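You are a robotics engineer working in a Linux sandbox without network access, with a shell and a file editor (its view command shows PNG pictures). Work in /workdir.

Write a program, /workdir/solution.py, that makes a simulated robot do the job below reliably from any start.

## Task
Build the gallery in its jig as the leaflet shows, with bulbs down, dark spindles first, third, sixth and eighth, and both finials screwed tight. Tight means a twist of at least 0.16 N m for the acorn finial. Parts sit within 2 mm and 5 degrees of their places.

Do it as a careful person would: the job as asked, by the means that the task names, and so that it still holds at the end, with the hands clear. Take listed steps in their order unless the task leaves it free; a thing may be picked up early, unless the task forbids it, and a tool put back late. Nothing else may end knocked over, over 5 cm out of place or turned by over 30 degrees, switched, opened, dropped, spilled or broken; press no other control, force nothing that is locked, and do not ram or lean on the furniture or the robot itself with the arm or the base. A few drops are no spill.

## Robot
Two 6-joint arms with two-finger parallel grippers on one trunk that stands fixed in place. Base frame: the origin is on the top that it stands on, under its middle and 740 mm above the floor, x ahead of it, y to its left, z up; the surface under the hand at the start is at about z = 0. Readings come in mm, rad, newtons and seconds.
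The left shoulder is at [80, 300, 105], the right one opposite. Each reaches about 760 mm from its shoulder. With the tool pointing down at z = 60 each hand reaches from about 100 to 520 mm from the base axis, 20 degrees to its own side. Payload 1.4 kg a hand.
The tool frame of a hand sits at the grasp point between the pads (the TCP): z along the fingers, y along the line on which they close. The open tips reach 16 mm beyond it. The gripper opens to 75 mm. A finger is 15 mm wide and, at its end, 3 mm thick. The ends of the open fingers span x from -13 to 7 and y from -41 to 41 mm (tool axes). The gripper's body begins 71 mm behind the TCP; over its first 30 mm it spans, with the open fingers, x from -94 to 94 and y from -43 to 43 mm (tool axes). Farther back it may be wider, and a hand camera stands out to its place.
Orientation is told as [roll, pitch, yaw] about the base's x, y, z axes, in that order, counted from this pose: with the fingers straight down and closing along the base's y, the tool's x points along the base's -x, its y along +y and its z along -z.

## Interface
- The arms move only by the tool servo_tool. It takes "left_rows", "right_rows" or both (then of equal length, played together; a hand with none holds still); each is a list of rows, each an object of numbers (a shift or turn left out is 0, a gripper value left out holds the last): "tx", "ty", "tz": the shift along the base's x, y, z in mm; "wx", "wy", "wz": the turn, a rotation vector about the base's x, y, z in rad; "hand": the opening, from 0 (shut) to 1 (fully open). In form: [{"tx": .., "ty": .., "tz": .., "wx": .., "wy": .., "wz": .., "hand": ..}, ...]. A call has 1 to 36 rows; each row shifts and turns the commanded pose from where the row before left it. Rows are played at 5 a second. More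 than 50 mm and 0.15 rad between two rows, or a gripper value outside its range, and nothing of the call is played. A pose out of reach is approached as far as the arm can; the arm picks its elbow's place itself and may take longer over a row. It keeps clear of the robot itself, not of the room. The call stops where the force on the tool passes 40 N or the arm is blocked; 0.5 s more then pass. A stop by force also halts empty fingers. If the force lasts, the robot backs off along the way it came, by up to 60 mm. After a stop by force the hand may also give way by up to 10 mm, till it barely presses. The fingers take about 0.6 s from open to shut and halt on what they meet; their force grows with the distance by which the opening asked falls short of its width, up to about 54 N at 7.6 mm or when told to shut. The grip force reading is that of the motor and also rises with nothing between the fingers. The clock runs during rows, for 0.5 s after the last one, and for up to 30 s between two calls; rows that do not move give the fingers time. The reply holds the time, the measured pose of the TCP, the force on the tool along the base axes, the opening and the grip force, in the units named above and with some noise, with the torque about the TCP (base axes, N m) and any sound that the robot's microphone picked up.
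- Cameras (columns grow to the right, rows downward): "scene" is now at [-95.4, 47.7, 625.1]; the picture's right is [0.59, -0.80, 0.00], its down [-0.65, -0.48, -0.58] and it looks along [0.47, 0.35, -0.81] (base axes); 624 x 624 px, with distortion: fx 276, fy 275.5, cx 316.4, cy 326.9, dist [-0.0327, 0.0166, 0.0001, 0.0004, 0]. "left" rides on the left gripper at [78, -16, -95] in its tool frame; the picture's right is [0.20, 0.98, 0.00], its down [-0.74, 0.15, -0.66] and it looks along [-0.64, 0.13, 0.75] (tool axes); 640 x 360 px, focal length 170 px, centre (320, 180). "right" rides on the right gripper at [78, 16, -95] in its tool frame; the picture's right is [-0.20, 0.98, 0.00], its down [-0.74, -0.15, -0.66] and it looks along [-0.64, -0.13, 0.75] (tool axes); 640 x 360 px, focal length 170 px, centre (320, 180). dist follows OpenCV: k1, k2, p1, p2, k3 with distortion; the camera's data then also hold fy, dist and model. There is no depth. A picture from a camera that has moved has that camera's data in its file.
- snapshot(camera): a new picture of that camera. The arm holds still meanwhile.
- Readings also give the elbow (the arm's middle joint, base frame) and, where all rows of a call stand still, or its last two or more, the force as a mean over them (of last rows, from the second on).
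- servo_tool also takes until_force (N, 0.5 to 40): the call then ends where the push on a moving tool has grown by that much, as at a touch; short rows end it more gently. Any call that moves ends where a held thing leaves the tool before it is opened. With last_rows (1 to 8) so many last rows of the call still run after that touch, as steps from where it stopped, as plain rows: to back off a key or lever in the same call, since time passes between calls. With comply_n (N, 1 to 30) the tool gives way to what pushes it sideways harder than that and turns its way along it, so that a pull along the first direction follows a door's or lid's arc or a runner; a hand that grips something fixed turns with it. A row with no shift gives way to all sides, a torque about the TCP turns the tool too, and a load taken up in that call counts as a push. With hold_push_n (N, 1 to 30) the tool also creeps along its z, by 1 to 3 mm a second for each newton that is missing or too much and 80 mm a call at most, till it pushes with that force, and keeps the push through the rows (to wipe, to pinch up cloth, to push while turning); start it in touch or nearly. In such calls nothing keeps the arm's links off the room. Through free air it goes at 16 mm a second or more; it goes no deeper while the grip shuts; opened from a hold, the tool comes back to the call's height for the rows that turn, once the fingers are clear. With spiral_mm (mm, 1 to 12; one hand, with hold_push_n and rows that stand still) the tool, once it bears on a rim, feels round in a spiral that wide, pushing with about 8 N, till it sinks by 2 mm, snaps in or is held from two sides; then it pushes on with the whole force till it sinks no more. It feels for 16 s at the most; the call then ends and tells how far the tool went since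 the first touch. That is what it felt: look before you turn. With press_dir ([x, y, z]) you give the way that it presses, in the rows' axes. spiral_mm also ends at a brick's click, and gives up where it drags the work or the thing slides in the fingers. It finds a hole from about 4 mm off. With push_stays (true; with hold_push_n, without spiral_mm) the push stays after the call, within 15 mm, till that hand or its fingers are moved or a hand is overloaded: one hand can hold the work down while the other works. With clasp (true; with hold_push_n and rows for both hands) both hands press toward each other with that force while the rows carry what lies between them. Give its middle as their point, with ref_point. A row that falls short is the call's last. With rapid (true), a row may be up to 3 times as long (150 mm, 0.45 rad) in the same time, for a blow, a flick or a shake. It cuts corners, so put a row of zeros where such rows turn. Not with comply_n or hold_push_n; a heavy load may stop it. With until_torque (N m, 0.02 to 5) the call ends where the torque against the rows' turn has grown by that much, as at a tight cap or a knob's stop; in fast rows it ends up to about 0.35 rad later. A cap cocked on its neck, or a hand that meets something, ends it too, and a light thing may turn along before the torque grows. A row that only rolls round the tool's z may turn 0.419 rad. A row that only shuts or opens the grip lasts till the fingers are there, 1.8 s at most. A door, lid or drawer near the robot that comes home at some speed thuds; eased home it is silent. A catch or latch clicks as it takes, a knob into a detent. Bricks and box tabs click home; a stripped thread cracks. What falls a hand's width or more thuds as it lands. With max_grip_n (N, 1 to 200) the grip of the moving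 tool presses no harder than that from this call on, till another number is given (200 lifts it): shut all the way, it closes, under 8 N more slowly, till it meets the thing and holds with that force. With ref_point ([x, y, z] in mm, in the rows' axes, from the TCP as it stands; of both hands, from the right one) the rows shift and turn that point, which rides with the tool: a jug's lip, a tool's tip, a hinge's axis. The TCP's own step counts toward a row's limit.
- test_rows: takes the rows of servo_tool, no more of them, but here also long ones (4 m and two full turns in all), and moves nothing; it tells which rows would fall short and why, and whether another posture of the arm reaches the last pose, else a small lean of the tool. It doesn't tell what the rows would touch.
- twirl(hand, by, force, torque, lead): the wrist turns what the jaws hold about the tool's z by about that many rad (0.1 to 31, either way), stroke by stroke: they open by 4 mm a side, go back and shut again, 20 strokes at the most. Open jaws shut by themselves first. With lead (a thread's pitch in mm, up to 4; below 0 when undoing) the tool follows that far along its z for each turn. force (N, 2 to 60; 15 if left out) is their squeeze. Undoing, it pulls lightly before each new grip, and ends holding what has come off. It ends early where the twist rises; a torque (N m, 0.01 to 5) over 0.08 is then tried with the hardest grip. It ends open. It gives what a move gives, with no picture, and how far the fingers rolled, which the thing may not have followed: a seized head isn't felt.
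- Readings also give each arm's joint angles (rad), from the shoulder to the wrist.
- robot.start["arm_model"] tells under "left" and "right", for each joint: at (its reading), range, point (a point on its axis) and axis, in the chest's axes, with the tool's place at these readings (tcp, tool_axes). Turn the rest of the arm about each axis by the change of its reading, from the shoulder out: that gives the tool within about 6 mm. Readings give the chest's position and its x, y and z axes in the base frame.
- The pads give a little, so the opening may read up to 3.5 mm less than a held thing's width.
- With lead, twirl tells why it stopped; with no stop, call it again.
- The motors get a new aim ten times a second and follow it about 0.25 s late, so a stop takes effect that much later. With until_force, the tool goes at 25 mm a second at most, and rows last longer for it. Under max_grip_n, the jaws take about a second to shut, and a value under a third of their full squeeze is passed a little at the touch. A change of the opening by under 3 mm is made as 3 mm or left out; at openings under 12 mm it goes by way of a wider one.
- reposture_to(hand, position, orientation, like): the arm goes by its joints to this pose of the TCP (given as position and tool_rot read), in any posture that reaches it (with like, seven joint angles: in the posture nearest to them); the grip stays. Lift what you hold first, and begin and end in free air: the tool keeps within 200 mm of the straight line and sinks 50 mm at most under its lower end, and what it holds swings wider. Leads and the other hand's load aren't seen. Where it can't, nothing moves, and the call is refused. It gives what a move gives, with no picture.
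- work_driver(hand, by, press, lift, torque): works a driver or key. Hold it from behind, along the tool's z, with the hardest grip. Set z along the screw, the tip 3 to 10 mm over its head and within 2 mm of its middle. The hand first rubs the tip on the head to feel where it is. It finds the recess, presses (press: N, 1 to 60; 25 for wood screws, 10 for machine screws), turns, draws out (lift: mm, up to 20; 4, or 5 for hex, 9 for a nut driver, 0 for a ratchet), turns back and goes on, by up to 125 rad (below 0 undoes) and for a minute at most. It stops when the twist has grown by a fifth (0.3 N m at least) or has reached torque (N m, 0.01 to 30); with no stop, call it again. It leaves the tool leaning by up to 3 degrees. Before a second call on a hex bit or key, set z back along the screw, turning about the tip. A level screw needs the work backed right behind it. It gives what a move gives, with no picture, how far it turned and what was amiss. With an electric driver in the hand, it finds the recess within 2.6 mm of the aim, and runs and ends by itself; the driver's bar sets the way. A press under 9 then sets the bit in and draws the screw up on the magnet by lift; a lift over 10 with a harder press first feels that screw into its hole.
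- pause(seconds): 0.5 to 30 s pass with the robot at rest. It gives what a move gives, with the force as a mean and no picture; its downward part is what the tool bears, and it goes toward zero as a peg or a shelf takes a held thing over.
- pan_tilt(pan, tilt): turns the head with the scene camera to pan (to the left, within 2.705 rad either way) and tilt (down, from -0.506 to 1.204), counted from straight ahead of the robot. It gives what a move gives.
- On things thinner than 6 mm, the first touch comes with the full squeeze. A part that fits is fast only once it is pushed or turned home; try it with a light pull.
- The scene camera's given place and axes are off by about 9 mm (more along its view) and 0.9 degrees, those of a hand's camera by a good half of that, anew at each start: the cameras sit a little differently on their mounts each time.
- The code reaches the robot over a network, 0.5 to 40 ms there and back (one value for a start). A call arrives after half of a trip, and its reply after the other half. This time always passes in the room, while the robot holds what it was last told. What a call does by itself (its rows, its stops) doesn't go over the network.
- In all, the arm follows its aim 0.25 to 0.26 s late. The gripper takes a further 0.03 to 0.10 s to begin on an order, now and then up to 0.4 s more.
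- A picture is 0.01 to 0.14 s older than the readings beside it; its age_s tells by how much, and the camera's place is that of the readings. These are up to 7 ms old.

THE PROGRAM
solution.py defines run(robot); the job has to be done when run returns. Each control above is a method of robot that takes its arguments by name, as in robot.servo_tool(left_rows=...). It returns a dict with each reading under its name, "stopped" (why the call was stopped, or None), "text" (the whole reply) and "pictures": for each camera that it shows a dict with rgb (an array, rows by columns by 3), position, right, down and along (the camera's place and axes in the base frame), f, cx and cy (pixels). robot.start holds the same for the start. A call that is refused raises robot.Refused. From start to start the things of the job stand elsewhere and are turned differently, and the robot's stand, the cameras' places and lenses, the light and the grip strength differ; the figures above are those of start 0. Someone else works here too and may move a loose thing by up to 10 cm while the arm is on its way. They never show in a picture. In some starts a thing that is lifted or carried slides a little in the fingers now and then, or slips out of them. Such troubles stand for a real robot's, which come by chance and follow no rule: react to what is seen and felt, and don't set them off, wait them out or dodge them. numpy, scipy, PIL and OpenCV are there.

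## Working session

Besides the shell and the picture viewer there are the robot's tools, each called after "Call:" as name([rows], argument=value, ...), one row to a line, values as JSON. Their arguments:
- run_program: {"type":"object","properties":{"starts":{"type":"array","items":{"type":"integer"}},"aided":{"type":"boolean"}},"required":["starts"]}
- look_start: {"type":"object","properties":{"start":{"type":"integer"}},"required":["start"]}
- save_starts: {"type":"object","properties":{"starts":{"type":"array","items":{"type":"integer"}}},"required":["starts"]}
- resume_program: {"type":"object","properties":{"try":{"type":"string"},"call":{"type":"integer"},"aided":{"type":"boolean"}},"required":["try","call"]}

Start 0 reads:
time: 0.0
left_position: [399.1, 297.3, 131.6]
left_tool_rot: [-0.005, -0.006, 0.003]
left_ft_force: [-0.7, 0.2, 0.1]
left_wrist_torque: [0.0, -0.01, 0.01]
left_grip_width: 75.0
left_grasp_force: 0.0
left_joint angles: [0.005, 0.435, 0.0, 1.265, 1.436, 1.566, 0.009]
left_elbow: [191.1, 298.8, 344.1]
right_position: [398.3, -297.3, 130.9]
right_tool_rot: [0.005, -0.004, -0.005]
right_ft_force: [-0.5, -0.4, -0.3]
right_wrist_torque: [0.02, 0.0, -0.02]
right_grip_width: 75.0
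right_grasp_force: 0.1
right_joint angles: [0.003, 0.433, 0.0, 1.272, 1.433, 1.566, 0.009]
right_elbow: [191.1, -298.8, 344.9]
chest position: [0.1, 0.0, 104.9]
chest axes: [[1.0, 0.0, 0.0], [0.0, 1.0, 0.0], [0.0, 0.0, 1.0]]
head pan, tilt: [0.635, 0.948]
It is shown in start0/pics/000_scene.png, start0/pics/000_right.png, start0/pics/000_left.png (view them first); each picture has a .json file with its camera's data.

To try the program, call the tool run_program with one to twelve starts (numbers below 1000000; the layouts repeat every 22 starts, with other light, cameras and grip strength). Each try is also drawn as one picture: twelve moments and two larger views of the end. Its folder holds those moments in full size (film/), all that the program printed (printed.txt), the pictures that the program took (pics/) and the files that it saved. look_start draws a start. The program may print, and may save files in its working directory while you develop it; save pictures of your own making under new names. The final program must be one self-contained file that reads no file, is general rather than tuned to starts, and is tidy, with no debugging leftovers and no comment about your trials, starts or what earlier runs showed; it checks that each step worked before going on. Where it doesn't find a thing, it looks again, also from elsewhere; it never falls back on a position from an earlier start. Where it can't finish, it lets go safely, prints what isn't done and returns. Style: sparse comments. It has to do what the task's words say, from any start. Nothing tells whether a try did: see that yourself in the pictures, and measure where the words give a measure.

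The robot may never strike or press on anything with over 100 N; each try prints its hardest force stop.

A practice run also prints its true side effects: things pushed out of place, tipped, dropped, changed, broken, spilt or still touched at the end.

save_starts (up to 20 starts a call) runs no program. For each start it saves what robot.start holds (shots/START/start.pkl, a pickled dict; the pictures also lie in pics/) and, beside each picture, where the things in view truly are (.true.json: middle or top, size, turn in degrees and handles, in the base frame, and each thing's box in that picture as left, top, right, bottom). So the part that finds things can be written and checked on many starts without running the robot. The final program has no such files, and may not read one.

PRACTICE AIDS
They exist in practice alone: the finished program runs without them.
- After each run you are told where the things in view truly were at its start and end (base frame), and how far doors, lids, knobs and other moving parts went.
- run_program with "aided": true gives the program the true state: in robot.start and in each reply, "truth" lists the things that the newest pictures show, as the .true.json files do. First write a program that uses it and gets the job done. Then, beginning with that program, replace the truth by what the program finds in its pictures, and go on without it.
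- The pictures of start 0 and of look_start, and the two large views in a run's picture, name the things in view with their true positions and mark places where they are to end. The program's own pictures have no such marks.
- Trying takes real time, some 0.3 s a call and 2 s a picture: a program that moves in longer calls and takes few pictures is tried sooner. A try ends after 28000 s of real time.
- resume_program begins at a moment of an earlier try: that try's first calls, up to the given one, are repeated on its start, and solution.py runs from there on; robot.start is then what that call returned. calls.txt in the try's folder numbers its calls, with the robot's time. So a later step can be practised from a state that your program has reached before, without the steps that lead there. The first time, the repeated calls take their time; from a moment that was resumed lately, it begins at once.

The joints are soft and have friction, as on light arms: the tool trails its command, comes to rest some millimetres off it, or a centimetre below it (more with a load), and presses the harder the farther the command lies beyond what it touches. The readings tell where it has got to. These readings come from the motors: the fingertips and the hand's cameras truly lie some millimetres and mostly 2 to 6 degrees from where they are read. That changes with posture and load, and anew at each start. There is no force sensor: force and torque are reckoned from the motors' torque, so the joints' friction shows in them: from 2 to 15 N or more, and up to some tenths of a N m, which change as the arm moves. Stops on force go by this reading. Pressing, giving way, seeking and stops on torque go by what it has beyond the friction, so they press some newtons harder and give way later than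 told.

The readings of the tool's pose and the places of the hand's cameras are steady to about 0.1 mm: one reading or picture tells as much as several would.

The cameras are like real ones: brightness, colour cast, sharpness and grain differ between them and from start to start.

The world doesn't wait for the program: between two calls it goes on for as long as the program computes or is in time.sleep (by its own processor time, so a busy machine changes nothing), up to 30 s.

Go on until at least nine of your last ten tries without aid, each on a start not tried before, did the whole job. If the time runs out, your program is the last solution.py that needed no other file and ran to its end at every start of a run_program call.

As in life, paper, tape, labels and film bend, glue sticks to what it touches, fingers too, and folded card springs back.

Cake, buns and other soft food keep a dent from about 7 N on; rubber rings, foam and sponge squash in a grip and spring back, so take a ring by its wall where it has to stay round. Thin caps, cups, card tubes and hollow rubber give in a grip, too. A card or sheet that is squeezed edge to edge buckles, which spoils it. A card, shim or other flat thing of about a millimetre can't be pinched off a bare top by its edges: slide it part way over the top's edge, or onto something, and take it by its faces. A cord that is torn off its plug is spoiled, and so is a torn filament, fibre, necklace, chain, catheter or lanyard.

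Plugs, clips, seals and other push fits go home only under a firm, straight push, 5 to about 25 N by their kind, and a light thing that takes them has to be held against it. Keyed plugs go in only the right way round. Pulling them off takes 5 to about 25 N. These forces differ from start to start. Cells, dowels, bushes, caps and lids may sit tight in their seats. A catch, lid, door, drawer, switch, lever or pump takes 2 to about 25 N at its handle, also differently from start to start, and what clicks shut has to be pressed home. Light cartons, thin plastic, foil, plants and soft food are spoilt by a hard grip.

```bash
cd /workdir; ls -laR . | head -50; nproc; python3 -c "import cv2, scipy, numpy; print(cv2.__version__, scipy.__version__, numpy.__version__)"
```

```text
.:
total 16
drwxr-xr-x  4 agent agent 4096 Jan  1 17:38 .
drwxr-xr-x 22 root  root  4096 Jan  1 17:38 ..
drwxr-xr-x  2 agent agent 4096 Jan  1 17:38 pics
drwxr-xr-x  3 agent agent 4096 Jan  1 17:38 start0

./pics:
total 8
drwxr-xr-x 2 agent agent 4096 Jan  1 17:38 .
drwxr-xr-x 4 agent agent 4096 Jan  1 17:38 ..

./start0:
total 12
drwxr-xr-x 3 agent agent 4096 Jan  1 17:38 .
drwxr-xr-x 4 agent agent 4096 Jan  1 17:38 ..
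drwxr-xr-x 2 agent agent 4096 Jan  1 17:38 pics

./start0/pics:
total 1140
drwxr-xr-x 2 agent agent   4096 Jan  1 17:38 .
drwxr-xr-x 3 agent agent   4096 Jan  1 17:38 ..
-rw-r--r-- 1 agent agent    196 Jan  1  1970 000_left.json
-rw-r--r-- 1 agent agent 350730 Jan  1  1970 000_left.png
-rw-r--r-- 1 agent agent    197 Jan  1  1970 000_right.json
-rw-r--r-- 1 agent agent 274759 Jan  1  1970 000_right.png
-rw-r--r-- 1 agent agent    271 Jan  1  1970 000_scene.json
-rw-r--r-- 1 agent agent 514754 Jan  1  1970 000_scene.png
2
4.12.0 1.16.1 2.3.5
```

View /workdir/start0/pics/000_scene.png

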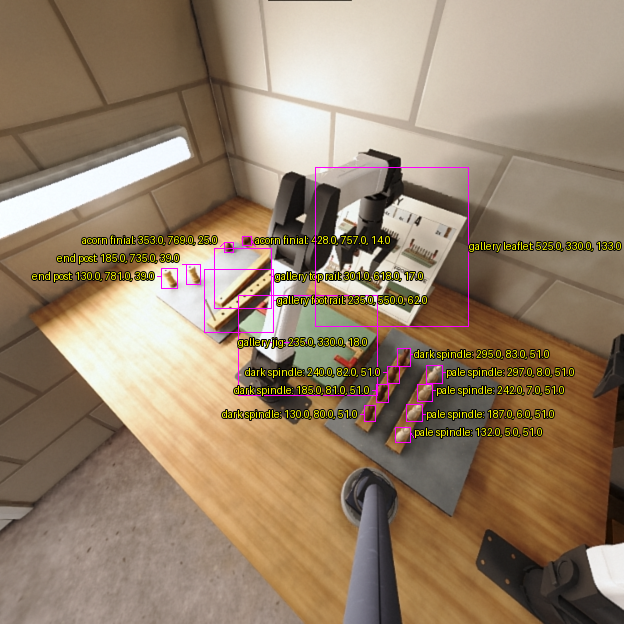

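View /workdir/start0/pics/000_right.png

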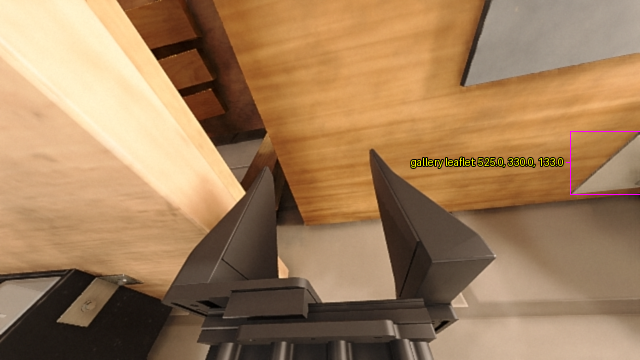

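View /workdir/start0/pics/000_left.png

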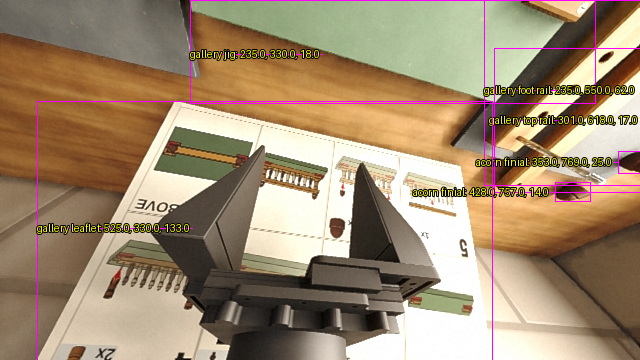

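Call:
save_starts(starts=[0,1,2,3,4,5,6,7,8,9,10,11,12,13,14,15,16,17,18,19])

```text
shots/0: start.pkl, pics/000_scene.true.json, pics/000_right.true.json, pics/000_left.true.json
shots/1: start.pkl, pics/000_scene.true.json, pics/000_right.true.json, pics/000_left.true.json
shots/2: start.pkl, pics/000_scene.true.json, pics/000_right.true.json, pics/000_left.true.json
shots/3: start.pkl, pics/000_scene.true.json, pics/000_right.true.json, pics/000_left.true.json
shots/4: start.pkl, pics/000_scene.true.json, pics/000_right.true.json, pics/000_left.true.json
shots/5: start.pkl, pics/000_scene.true.json, pics/000_right.true.json, pics/000_left.true.json
shots/6: start.pkl, pics/000_scene.true.json, pics/000_right.true.json, pics/000_left.true.json
shots/7: start.pkl, pics/000_scene.true.json, pics/000_right.true.json, pics/000_left.true.json
shots/8: start.pkl, pics/000_scene.true.json, pics/000_right.true.json, pics/000_left.true.json
shots/9: start.pkl, pics/000_scene.true.json, pics/000_right.true.json, pics/000_left.true.json
shots/10: start.pkl, pics/000_scene.true.json, pics/000_right.true.json, pics/000_left.true.json
shots/11: start.pkl, pics/000_scene.true.json, pics/000_right.true.json, pics/000_left.true.json
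shots/12: start.pkl, pics/000_scene.true.json, pics/000_right.true.json, pics/000_left.true.json
shots/13: start.pkl, pics/000_scene.true.json, pics/000_right.true.json, pics/000_left.true.json
shots/14: start.pkl, pics/000_scene.true.json, pics/000_right.true.json, pics/000_left.true.json
shots/15: start.pkl, pics/000_scene.true.json, pics/000_right.true.json, pics/000_left.true.json
shots/16: start.pkl, pics/000_scene.true.json, pics/000_right.true.json, pics/000_left.true.json
shots/17: start.pkl, pics/000_scene.true.json, pics/000_right.true.json, pics/000_left.true.json
shots/18: start.pkl, pics/000_scene.true.json, pics/000_right.true.json, pics/000_left.true.json
shots/19: start.pkl, pics/000_scene.true.json, pics/000_right.true.json, pics/000_left.true.json
```

```bash
cd /workdir; cat start0/pics/*.json; ls -R shots | head -40; cat shots/0/pics/*scene.true.json
```

```text
{"position": [320.9, 281.6, 226.3], "right": [-0.2073, 0.9783, -0.0055], "down": [0.7345, 0.1592, 0.6597], "along": [0.6463, 0.1327, -0.7515], "f": 170.2, "cx": 320.0, "cy": 180.0, "age_s": 0.036}{"position": [320.1, -281.6, 225.3], "right": [0.2069, 0.9784, 0.0056], "down": [0.7354, -0.1593, 0.6587], "along": [0.6454, -0.1322, -0.7524], "f": 170.2, "cx": 320.0, "cy": 180.0, "age_s": 0.026}{"position": [-95.4, 47.7, 625.1], "right": [0.594, -0.8045, 0.0], "down": [-0.6536, -0.4826, -0.5831], "along": [0.4691, 0.3463, -0.8124], "f": 276.0, "cx": 316.4, "cy": 326.9, "fy": 275.5, "dist": [-0.0327, 0.0166, 0.0001, 0.0004, 0], "model": "radial", "age_s": 0.023}shots:
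0
1
10
11
12
13
14
15
16
17
18
19
2
3
4
5
6
7
8
9

shots/0:
pics
start.pkl

shots/0/pics:
000_left.json
000_left.png
000_left.true.json
000_right.json
000_right.png
000_right.true.json
000_scene.json
000_scene.png
000_scene.true.json

shots/1:
pics
start.pkl
{"time_s": 0.0, "things": [{"name": "gallery jig", "centre": [235.0, 330.0, 18.0], "size": [317.0, 200.0, 36.0], "yaw": -90.0, "tilt": 0, "foot_top_z": [0.0, 36.0], "box": [238, 295, 377, 395]}, {"name": "gallery foot rail", "centre": [235.0, 550.0, 62.0], "size": [290.0, 36.0, 106.0], "yaw": 0.0, "tilt": 0, "foot_top_z": [9.0, 115.0], "box": [204, 269, 273, 332]}, {"name": "gallery top rail", "centre": [301.0, 618.0, 17.0], "size": [290.0, 30.0, 16.0], "yaw": -172.0, "tilt": 0, "foot_top_z": [9.0, 25.0], "box": [214, 248, 271, 308]}, {"name": "end post", "centre": [130.0, 781.0, 39.0], "size": [24.0, 24.0, 60.0], "yaw": 89.0, "tilt": 0, "foot_top_z": [9.0, 69.0], "box": [161, 268, 177, 288]}, {"name": "end post", "centre": [185.0, 735.0, 39.0], "size": [24.0, 24.0, 60.0], "yaw": -179.0, "tilt": 0, "foot_top_z": [9.0, 69.0], "box": [186, 264, 200, 284]}, {"name": "dark spindle", "centre": [130.0, 80.0, 51.0], "size": [17.0, 17.0, 79.0], "yaw": -89.0, "tilt": 0, "foot_top_z": [12.0, 90.0], "box": [364, 405, 375, 421]}, {"name": "dark spindle", "centre": [185.0, 81.0, 51.0], "size": [17.0, 17.0, 79.0], "yaw": -89.0, "tilt": 0, "foot_top_z": [12.0, 90.0], "box": [376, 384, 388, 402]}, {"name": "dark spindle", "centre": [240.0, 82.0, 51.0], "size": [17.0, 17.0, 79.0], "yaw": -89.0, "tilt": 0, "foot_top_z": [12.0, 90.0], "box": [387, 366, 399, 383]}, {"name": "dark spindle", "centre": [295.0, 83.0, 51.0], "size": [17.0, 17.0, 79.0], "yaw": -89.0, "tilt": 0, "foot_top_z": [12.0, 90.0], "box": [397, 348, 410, 366]}, {"name":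 "pale spindle", "centre": [132.0, 5.0, 51.0], "size": [17.0, 17.0, 79.0], "yaw": -89.0, "tilt": 0, "foot_top_z": [12.0, 90.0], "box": [395, 427, 410, 442]}, {"name": "pale spindle", "centre": [187.0, 6.0, 51.0], "size": [17.0, 17.0, 79.0], "yaw": -89.0, "tilt": 0, "foot_top_z": [12.0, 90.0], "box": [406, 404, 422, 421]}, {"name": "pale spindle", "centre": [242.0, 7.0, 51.0], "size": [17.0, 17.0, 79.0], "yaw": -89.0, "tilt": 0, "foot_top_z": [12.0, 90.0], "box": [417, 384, 432, 401]}, {"name": "pale spindle", "centre": [297.0, 8.0, 51.0], "size": [17.0, 17.0, 79.0], "yaw": -89.0, "tilt": 0, "foot_top_z": [12.0, 90.0], "box": [426, 365, 442, 383]}, {"name": "acorn finial", "centre": [353.0, 769.0, 25.0], "size": [28.0, 28.0, 32.0], "yaw": 81.0, "tilt": 0, "foot_top_z": [9.0, 41.0], "box": [224, 242, 233, 252]}, {"name": "acorn finial", "centre": [428.0, 757.0, 14.0], "size": [28.0, 28.0, 32.0], "yaw": 68.0, "tilt": 90, "foot_top_z": [0.0, 28.0], "box": [242, 236, 251, 245]}, {"name": "gallery leaflet", "centre": [525.0, 330.0, 133.0], "size": [420.0, 193.0, 265.0], "yaw": -90.0, "tilt": 0, "foot_top_z": [0.0, 265.0], "box": [315, 167, 468, 326]}]}
```

```bash
cd /workdir; python3 -c "
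import json,pickle
for s in range(20):
    t={}
    for c in ['scene','left','right']:
        d=json.load(open(f'shots/{s}/pics/000_{c}.true.json'))
        for x in d['things']: t[(x['name'],tuple(x['centre']))]=x
    print('start',s)
    for k,x in t.items():
        print('   ',x['name'],x['centre'],x['size'],x['yaw'],x['tilt'],x['foot_top_z'], {k:v for k,v in x.items() if k not in ('name','centre','size','yaw','tilt','foot_top_z','box')} or '')
    if s>=5: break
p=pickle.load(open('shots/0/start.pkl','rb'))
for k,v in p.items():
    if k!='pictures': print(k,v)
print({k:{a:(b if a!='rgb' else b.shape) for a,b in v.items()} for k,v in p['pictures'].items()})
"
```

```text
start 0
    gallery jig [235.0, 330.0, 18.0] [317.0, 200.0, 36.0] -90.0 0 [0.0, 36.0] 
    gallery foot rail [235.0, 550.0, 62.0] [290.0, 36.0, 106.0] 0.0 0 [9.0, 115.0] 
    gallery top rail [301.0, 618.0, 17.0] [290.0, 30.0, 16.0] -172.0 0 [9.0, 25.0] 
    end post [130.0, 781.0, 39.0] [24.0, 24.0, 60.0] 89.0 0 [9.0, 69.0] 
    end post [185.0, 735.0, 39.0] [24.0, 24.0, 60.0] -179.0 0 [9.0, 69.0] 
    dark spindle [130.0, 80.0, 51.0] [17.0, 17.0, 79.0] -89.0 0 [12.0, 90.0] 
    dark spindle [185.0, 81.0, 51.0] [17.0, 17.0, 79.0] -89.0 0 [12.0, 90.0] 
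    dark spindle [240.0, 82.0, 51.0] [17.0, 17.0, 79.0] -89.0 0 [12.0, 90.0] 
    dark spindle [295.0, 83.0, 51.0] [17.0, 17.0, 79.0] -89.0 0 [12.0, 90.0] 
    pale spindle [132.0, 5.0, 51.0] [17.0, 17.0, 79.0] -89.0 0 [12.0, 90.0] 
    pale spindle [187.0, 6.0, 51.0] [17.0, 17.0, 79.0] -89.0 0 [12.0, 90.0] 
    pale spindle [242.0, 7.0, 51.0] [17.0, 17.0, 79.0] -89.0 0 [12.0, 90.0] 
    pale spindle [297.0, 8.0, 51.0] [17.0, 17.0, 79.0] -89.0 0 [12.0, 90.0] 
    acorn finial [353.0, 769.0, 25.0] [28.0, 28.0, 32.0] 81.0 0 [9.0, 41.0] 
    acorn finial [428.0, 757.0, 14.0] [28.0, 28.0, 32.0] 68.0 90 [0.0, 28.0] 
    gallery leaflet [525.0, 330.0, 133.0] [420.0, 193.0, 265.0] -90.0 0 [0.0, 265.0] 
start 1
    gallery jig [335.0, 330.0, 18.0] [317.0, 200.0, 36.0] -90.0 0 [0.0, 36.0] 
    gallery foot rail [335.0, 550.0, 62.0] [290.0, 36.0, 106.0] 0.0 0 [9.0, 115.0] 
    gallery top rail [294.0, 627.0, 17.0] [290.0, 30.0, 16.0] 4.0 0 [9.0, 25.0] 
    end post [279.0, 749.0, 39.0] [24.0, 24.0, 60.0] -148.0 0 [9.0, 69.0] 
    end post [346.0, 820.0, 11.0] [24.0, 24.0, 60.0] 1.0 90 [-5.0, 27.0] 
    dark spindle [235.0, 90.0, 51.0] [17.0, 17.0, 79.0] -90.0 0 [12.0, 90.0] 
    dark spindle [290.0, 90.0, 51.0] [17.0, 17.0, 79.0] -90.0 0 [12.0, 90.0] 
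    dark spindle [345.0, 90.0, 51.0] [17.0, 17.0, 79.0] -90.0 0 [12.0, 90.0] 
    dark spindle [400.0, 90.0, 51.0] [17.0, 17.0, 79.0] -90.0 0 [12.0, 90.0] 
    pale spindle [235.0, 15.0, 51.0] [17.0, 17.0, 79.0] -90.0 0 [12.0, 90.0] 
    pale spindle [290.0, 15.0, 51.0] [17.0, 17.0, 79.0] -90.0 0 [12.0, 90.0] 
    pale spindle [345.0, 15.0, 51.0] [17.0, 17.0, 79.0] -90.0 0 [12.0, 90.0] 
    pale spindle [400.0, 15.0, 51.0] [17.0, 17.0, 79.0] -90.0 0 [12.0, 90.0] 
    acorn finial [381.0, 683.0, 25.0] [28.0, 28.0, 32.0] 93.0 0 [9.0, 41.0] 
    acorn finial [483.0, 766.0, 25.0] [28.0, 28.0, 32.0] 1.0 0 [9.0, 41.0] 
    gallery leaflet [625.0, 330.0, 133.0] [420.0, 193.0, 265.0] -90.0 0 [0.0, 265.0] 
start 2
    gallery jig [389.0, 101.0, 18.0] [317.0, 200.0, 36.0] 169.0 0 [0.0, 36.0] 
    gallery foot rail [385.0, 300.0, 62.0] [290.0, 36.0, 106.0] 0.0 0 [9.0, 115.0] 
    gallery top rail [385.0, 375.0, 17.0] [290.0, 30.0, 16.0] 0.0 0 [9.0, 25.0] 
    end post [176.0, 456.0, 30.0] [24.0, 24.0, 60.0] -148.0 0 [0.0, 60.0] 
    end post [310.0, 575.0, 11.0] [24.0, 24.0, 60.0] -171.0 90 [-5.0, 27.0] 
    dark spindle [276.0, -150.0, 51.0] [17.0, 17.0, 79.0] -90.0 0 [12.0, 90.0] 
    dark spindle [331.0, -150.0, 51.0] [17.0, 17.0, 79.0] -90.0 0 [12.0, 90.0] 
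    dark spindle [386.0, -151.0, 51.0] [17.0, 17.0, 79.0] -90.0 0 [12.0, 90.0] 
    dark spindle [441.0, -151.0, 51.0] [17.0, 17.0, 79.0] -90.0 0 [12.0, 90.0] 
    pale spindle [275.0, -225.0, 51.0] [17.0, 17.0, 79.0] -90.0 0 [12.0, 90.0] 
    pale spindle [330.0, -225.0, 51.0] [17.0, 17.0, 79.0] -90.0 0 [12.0, 90.0] 
    pale spindle [385.0, -226.0, 51.0] [17.0, 17.0, 79.0] -90.0 0 [12.0, 90.0] 
    pale spindle [440.0, -226.0, 51.0] [17.0, 17.0, 79.0] -90.0 0 [12.0, 90.0] 
    acorn finial [584.0, 519.0, 12.0] [28.0, 28.0, 32.0] -111.0 109 [-9.0, 34.0] 
    right gallery parts board [375.0, -226.0, 11.0] [290.0, 330.0, 21.0] -90.0 0 [0.0, 21.0] 
    left gallery parts board [385.0, 395.0, 5.0] [290.0, 330.0, 9.0] -90.0 0 [0.0, 9.0] 
start 3
    gallery jig [235.0, 330.0, 18.0] [317.0, 200.0, 36.0] -90.0 0 [0.0, 36.0] 
    gallery foot rail [235.0, 550.0, 62.0] [290.0, 36.0, 106.0] 0.0 0 [9.0, 115.0] 
    gallery top rail [235.0, 625.0, 17.0] [290.0, 30.0, 16.0] 0.0 0 [9.0, 25.0] 
    end post [106.0, 746.0, 39.0] [24.0, 24.0, 60.0] -26.0 0 [9.0, 69.0] 
    end post [205.0, 762.0, 39.0] [24.0, 24.0, 60.0] -96.0 0 [9.0, 69.0] 
    dark spindle [148.0, 89.0, 51.0] [17.0, 17.0, 79.0] -90.0 0 [12.0, 90.0] 
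    dark spindle [203.0, 88.0, 51.0] [17.0, 17.0, 79.0] -90.0 0 [12.0, 90.0] 
    dark spindle [258.0, 88.0, 51.0] [17.0, 17.0, 79.0] -90.0 0 [12.0, 90.0] 
    dark spindle [313.0, 88.0, 51.0] [17.0, 17.0, 79.0] -90.0 0 [12.0, 90.0] 
    pale spindle [147.0, 14.0, 51.0] [17.0, 17.0, 79.0] -90.0 0 [12.0, 90.0] 
    pale spindle [202.0, 13.0, 51.0] [17.0, 17.0, 79.0] -90.0 0 [12.0, 90.0] 
    pale spindle [257.0, 13.0, 51.0] [17.0, 17.0, 79.0] -90.0 0 [12.0, 90.0] 
    pale spindle [312.0, 13.0, 51.0] [17.0, 17.0, 79.0] -90.0 0 [12.0, 90.0] 
    acorn finial [349.0, 750.0, 25.0] [28.0, 28.0, 32.0] -46.0 0 [9.0, 41.0] 
    acorn finial [388.0, 677.0, 25.0] [28.0, 28.0, 32.0] 133.0 0 [9.0, 41.0] 
    gallery leaflet [525.0, 330.0, 133.0] [420.0, 193.0, 265.0] -90.0 0 [0.0, 265.0] 
start 4
    gallery jig [335.0, 330.0, 18.0] [317.0, 200.0, 36.0] -90.0 0 [0.0, 36.0] 
    gallery foot rail [335.0, 550.0, 62.0] [290.0, 36.0, 106.0] 0.0 0 [9.0, 115.0] 
    gallery top rail [335.0, 625.0, 17.0] [290.0, 30.0, 16.0] 0.0 0 [9.0, 25.0] 
    end post [138.0, 676.0, 11.0] [24.0, 24.0, 60.0] 110.0 90 [-5.0, 27.0] 
    end post [361.0, 670.0, 39.0] [24.0, 24.0, 60.0] 121.0 0 [9.0, 69.0] 
    dark spindle [235.0, 90.0, 51.0] [17.0, 17.0, 79.0] -90.0 0 [12.0, 90.0] 
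    dark spindle [290.0, 90.0, 51.0] [17.0, 17.0, 79.0] -90.0 0 [12.0, 90.0] 
    dark spindle [345.0, 90.0, 51.0] [17.0, 17.0, 79.0] -90.0 0 [12.0, 90.0] 
    dark spindle [400.0, 90.0, 51.0] [17.0, 17.0, 79.0] -90.0 0 [12.0, 90.0] 
    pale spindle [235.0, 15.0, 51.0] [17.0, 17.0, 79.0] -90.0 0 [12.0, 90.0] 
    pale spindle [290.0, 15.0, 51.0] [17.0, 17.0, 79.0] -90.0 0 [12.0, 90.0] 
    pale spindle [345.0, 15.0, 51.0] [17.0, 17.0, 79.0] -90.0 0 [12.0, 90.0] 
    pale spindle [400.0, 15.0, 51.0] [17.0, 17.0, 79.0] -90.0 0 [12.0, 90.0] 
    acorn finial [455.0, 774.0, 25.0] [28.0, 28.0, 32.0] 43.0 0 [9.0, 41.0] 
    acorn finial [464.0, 688.0, 25.0] [28.0, 28.0, 32.0] -152.0 0 [9.0, 41.0] 
    gallery leaflet [627.0, 344.0, 133.0] [420.0, 193.0, 265.0] -90.0 0 [0.0, 265.0] 
start 5
    gallery jig [235.0, 330.0, 18.0] [317.0, 200.0, 36.0] -90.0 0 [0.0, 36.0] 
    gallery foot rail [235.0, 550.0, 62.0] [290.0, 36.0, 106.0] 0.0 0 [9.0, 115.0] 
    gallery top rail [294.0, 628.0, 17.0] [290.0, 30.0, 16.0] 172.0 0 [9.0, 25.0] 
    end post [150.0, 739.0, 39.0] [24.0, 24.0, 60.0] -36.0 0 [9.0, 69.0] 
    end post [213.0, 781.0, 39.0] [24.0, 24.0, 60.0] 15.0 0 [9.0, 69.0] 
    dark spindle [127.0, 81.0, 51.0] [17.0, 17.0, 79.0] -89.0 0 [12.0, 90.0] 
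    dark spindle [182.0, 82.0, 51.0] [17.0, 17.0, 79.0] -89.0 0 [12.0, 90.0] 
    dark spindle [237.0, 83.0, 51.0] [17.0, 17.0, 79.0] -89.0 0 [12.0, 90.0] 
    dark spindle [292.0, 84.0, 51.0] [17.0, 17.0, 79.0] -89.0 0 [12.0, 90.0] 
    pale spindle [128.0, 6.0, 51.0] [17.0, 17.0, 79.0] -89.0 0 [12.0, 90.0] 
    pale spindle [183.0, 7.0, 51.0] [17.0, 17.0, 79.0] -89.0 0 [12.0, 90.0] 
    pale spindle [238.0, 8.0, 51.0] [17.0, 17.0, 79.0] -89.0 0 [12.0, 90.0] 
    pale spindle [293.0, 9.0, 51.0] [17.0, 17.0, 79.0] -89.0 0 [12.0, 90.0] 
    acorn finial [300.0, 747.0, 25.0] [28.0, 28.0, 32.0] 164.0 0 [9.0, 41.0] 
    acorn finial [389.0, 771.0, 25.0] [28.0, 28.0, 32.0] 78.0 0 [9.0, 41.0] 
    gallery leaflet [532.0, 303.0, 133.0] [420.0, 193.0, 265.0] -90.0 0 [0.0, 265.0] 
stopped None
text time: 0.0
left_position: [399.1, 297.3, 131.6]
left_tool_rot: [-0.005, -0.006, 0.003]
left_ft_force: [-0.7, 0.2, 0.1]
left_wrist_torque: [0.0, -0.01, 0.01]
left_grip_width: 75.0
left_grasp_force: 0.0
left_joint angles: [0.005, 0.435, 0.0, 1.265, 1.436, 1.566, 0.009]
left_elbow: [191.1, 298.8, 344.1]
right_position: [398.3, -297.3, 130.9]
right_tool_rot: [0.005, -0.004, -0.005]
right_ft_force: [-0.5, -0.4, -0.3]
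right_wrist_torque: [0.02, 0.0, -0.02]
right_grip_width: 75.0
right_grasp_force: 0.1
right_joint angles: [0.003, 0.433, 0.0, 1.272, 1.433, 1.566, 0.009]
right_elbow: [191.1, -298.8, 344.9]
chest position: [0.1, 0.0, 104.9]
chest axes: [[1.0, 0.0, 0.0], [0.0, 1.0, 0.0], [0.0, 0.0, 1.0]]
head pan, tilt: [0.635, 0.948]
time 0.0
left_position [399.1, 297.3, 131.6]
left_tool_rot [-0.005, -0.006, 0.003]
left_ft_force [-0.7, 0.2, 0.1]
left_wrist_torque [0.0, -0.01, 0.01]
left_grip_width 75.0
left_grasp_force 0.0
left_joint angles [0.005, 0.435, 0.0, 1.265, 1.436, 1.566, 0.009]
left_elbow [191.1, 298.8, 344.1]
right_position [398.3, -297.3, 130.9]
right_tool_rot [0.005, -0.004, -0.005]
right_ft_force [-0.5, -0.4, -0.3]
right_wrist_torque [0.02, 0.0, -0.02]
right_grip_width 75.0
right_grasp_force 0.1
right_joint angles [0.003, 0.433, 0.0, 1.272, 1.433, 1.566, 0.009]
right_elbow [191.1, -298.8, 344.9]
chest position [0.1, 0.0, 104.9]
chest axes [[1.0, 0.0, 0.0], [0.0, 1.0, 0.0], [0.0, 0.0, 1.0]]
head pan, tilt [0.635, 0.948]
arm_model {'left': {'at': [0.00471, 0.43494, 0.0, 1.26571, 1.43588, 1.56591, 0.00855], 'range': [[-2.58309, 3.01942], [-1.53589, 2.05949], [0.0, 0.0], [0.03491, 3.05433], [-1.53589, 1.53589], [0.03491, 3.10669], [-2.05949, 2.05949]], 'point': [[60.0, 300.0, -40.9], [80.0, 299.9, 0.0], [80.0, 299.9, 0.0], [191.2, 299.4, 239.5], [441.9, 298.2, 267.2], [481.8, 298.0, 193.4], [442.5, 298.1, 157.9]], 'axis': [[0.0, 0.0, -1.0], [0.0046, 1.0, 0.0], [0.0, 0.0, 0.0], [0.0046, 1.0, 0.0], [0.0046, 1.0, 0.0], [1.0, -0.0046, 0.005], [-0.0049, 0.0049, 1.0]], 'slides': [False, False, False, False, False, False, False], 'tcp': [399.1, 297.2, 26.7], 'tool_axes': [[-1.0, -0.004, -0.0049], [-0.0039, 1.0, -0.0049], [0.0049, -0.0049, -1.0]]}, 'right': {'at': [0.00401, 0.43232, 0.0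, 1.27217, 1.43309, 1.56643, 0.00838], 'range': [[-2.58309, 3.01942], [-1.53589, 2.05949], [0.0, 0.0], [0.03491, 3.05433], [-1.53589, 1.53589], [0.03491, 3.10669], [-2.05949, 2.05949]], 'point': [[60.0, -300.0, -40.9], [80.0, -299.9, 0.0], [80.0, -299.9, 0.0], [190.6, -299.4, 239.7], [441.4, -298.4, 266.5], [481.2, -298.3, 192.7], [441.9, -298.3, 157.2]], 'axis': [[0.0, 0.0, 1.0], [-0.004, 1.0, 0.0], [0.0, 0.0, 0.0], [-0.004, 1.0, 0.0], [-0.004, 1.0, 0.0], [-1.0, -0.004, -0.0039], [0.0038, 0.0044, -1.0]], 'slides': [False, False, False, False, False, False, False], 'tcp': [398.4, -297.5, 26.0], 'tool_axes': [[-1.0, 0.0044, -0.0038], [0.0044, 1.0, 0.0044], [0.0038, 0.0044, -1.0]]}}
{'scene': {'position': array([-95.4,  47.7, 625.1]), 'right': array([ 0.594 , -0.8045,  0.    ]), 'down': array([-0.6536, -0.4826, -0.5831]), 'along': array([ 0.4691,  0.3463, -0.8124]), 'f': 276.0, 'cx': 316.4, 'cy': 326.9, 'fy': 275.5, 'dist': array([-0.0327,  0.0166,  0.0001,  0.0004,  0.    ]), 'model': 'radial', 'age_s': 0.023, 'rgb': (624, 624, 3)}, 'right': {'position': array([ 320.1, -281.6,  225.3]), 'right': array([0.2069, 0.9784, 0.0056]), 'down': array([ 0.7354, -0.1593,  0.6587]), 'along': array([ 0.6454, -0.1322, -0.7524]), 'f': 170.2, 'cx': 320.0, 'cy': 180.0, 'age_s': 0.026, 'rgb': (360, 640, 3)}, 'left': {'position': array([320.9, 281.6, 226.3]), 'right': array([-0.2073,  0.9783, -0.0055]), 'down': array([0.7345, 0.1592, 0.6597]), 'along': array([ 0.6463,  0.1327, -0.7515]), 'f': 170.2, 'cx': 320.0, 'cy': 180.0, 'age_s': 0.036, 'rgb': (360, 640, 3)}}
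```

Call:
look_start(start=1)

```text
time: 0.0
left_position: [398.7, 297.2, 131.8]
left_tool_rot: [-0.005, -0.003, 0.004]
left_ft_force: [-1.1, -0.2, 0.6]
left_wrist_torque: [-0.02, 0.01, 0.02]
left_grip_width: 75.0
left_grasp_force: 0.1
left_joint angles: [0.005, 0.435, 0.0, 1.267, 1.436, 1.566, 0.009]
left_elbow: [191.0, 299.0, 344.1]
right_position: [399.4, -297.6, 130.8]
right_tool_rot: [0.003, -0.007, -0.005]
right_ft_force: [-0.6, 0.1, -0.4]
right_wrist_torque: [0.04, -0.01, 0.03]
right_grip_width: 75.0
right_grasp_force: 0.1
right_joint angles: [0.003, 0.435, 0.0, 1.271, 1.431, 1.567, 0.009]
right_elbow: [190.8, -299.0, 345.0]
chest position: [0.1, 0.0, 105.1]
chest axes: [[1.0, 0.0, 0.0], [0.0, 1.0, 0.0], [0.0, 0.0, 1.0]]
head pan, tilt: [0.648, 0.771]
pictures: runs/002_start1/pics/000_scene.png, runs/002_start1/pics/000_right.png, runs/002_start1/pics/000_left.png
```

Call:
save_starts(starts=[20,21,22,23,24,25,26,27,28,29,30,31,32,33,34,35,36,37,38,39])

```text
shots/20: start.pkl, pics/000_scene.true.json, pics/000_right.true.json, pics/000_left.true.json
shots/21: start.pkl, pics/000_scene.true.json, pics/000_right.true.json, pics/000_left.true.json
shots/22: start.pkl, pics/000_scene.true.json, pics/000_right.true.json, pics/000_left.true.json
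shots/23: start.pkl, pics/000_scene.true.json, pics/000_right.true.json, pics/000_left.true.json
shots/24: start.pkl, pics/000_scene.true.json, pics/000_right.true.json, pics/000_left.true.json
shots/25: start.pkl, pics/000_scene.true.json, pics/000_right.true.json, pics/000_left.true.json
shots/26: start.pkl, pics/000_scene.true.json, pics/000_right.true.json, pics/000_left.true.json
shots/27: start.pkl, pics/000_scene.true.json, pics/000_right.true.json, pics/000_left.true.json
shots/28: start.pkl, pics/000_scene.true.json, pics/000_right.true.json, pics/000_left.true.json
shots/29: start.pkl, pics/000_scene.true.json, pics/000_right.true.json, pics/000_left.true.json
shots/30: start.pkl, pics/000_scene.true.json, pics/000_right.true.json, pics/000_left.true.json
shots/31: start.pkl, pics/000_scene.true.json, pics/000_right.true.json, pics/000_left.true.json
shots/32: start.pkl, pics/000_scene.true.json, pics/000_right.true.json, pics/000_left.true.json
shots/33: start.pkl, pics/000_scene.true.json, pics/000_right.true.json, pics/000_left.true.json
shots/34: start.pkl, pics/000_scene.true.json, pics/000_right.true.json, pics/000_left.true.json
shots/35: start.pkl, pics/000_scene.true.json, pics/000_right.true.json, pics/000_left.true.json
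shots/36: start.pkl, pics/000_scene.true.json, pics/000_right.true.json, pics/000_left.true.json
shots/37: start.pkl, pics/000_scene.true.json, pics/000_right.true.json, pics/000_left.true.json
shots/38: start.pkl, pics/000_scene.true.json, pics/000_right.true.json, pics/000_left.true.json
shots/39: start.pkl, pics/000_scene.true.json, pics/000_right.true.json, pics/000_left.true.json
```

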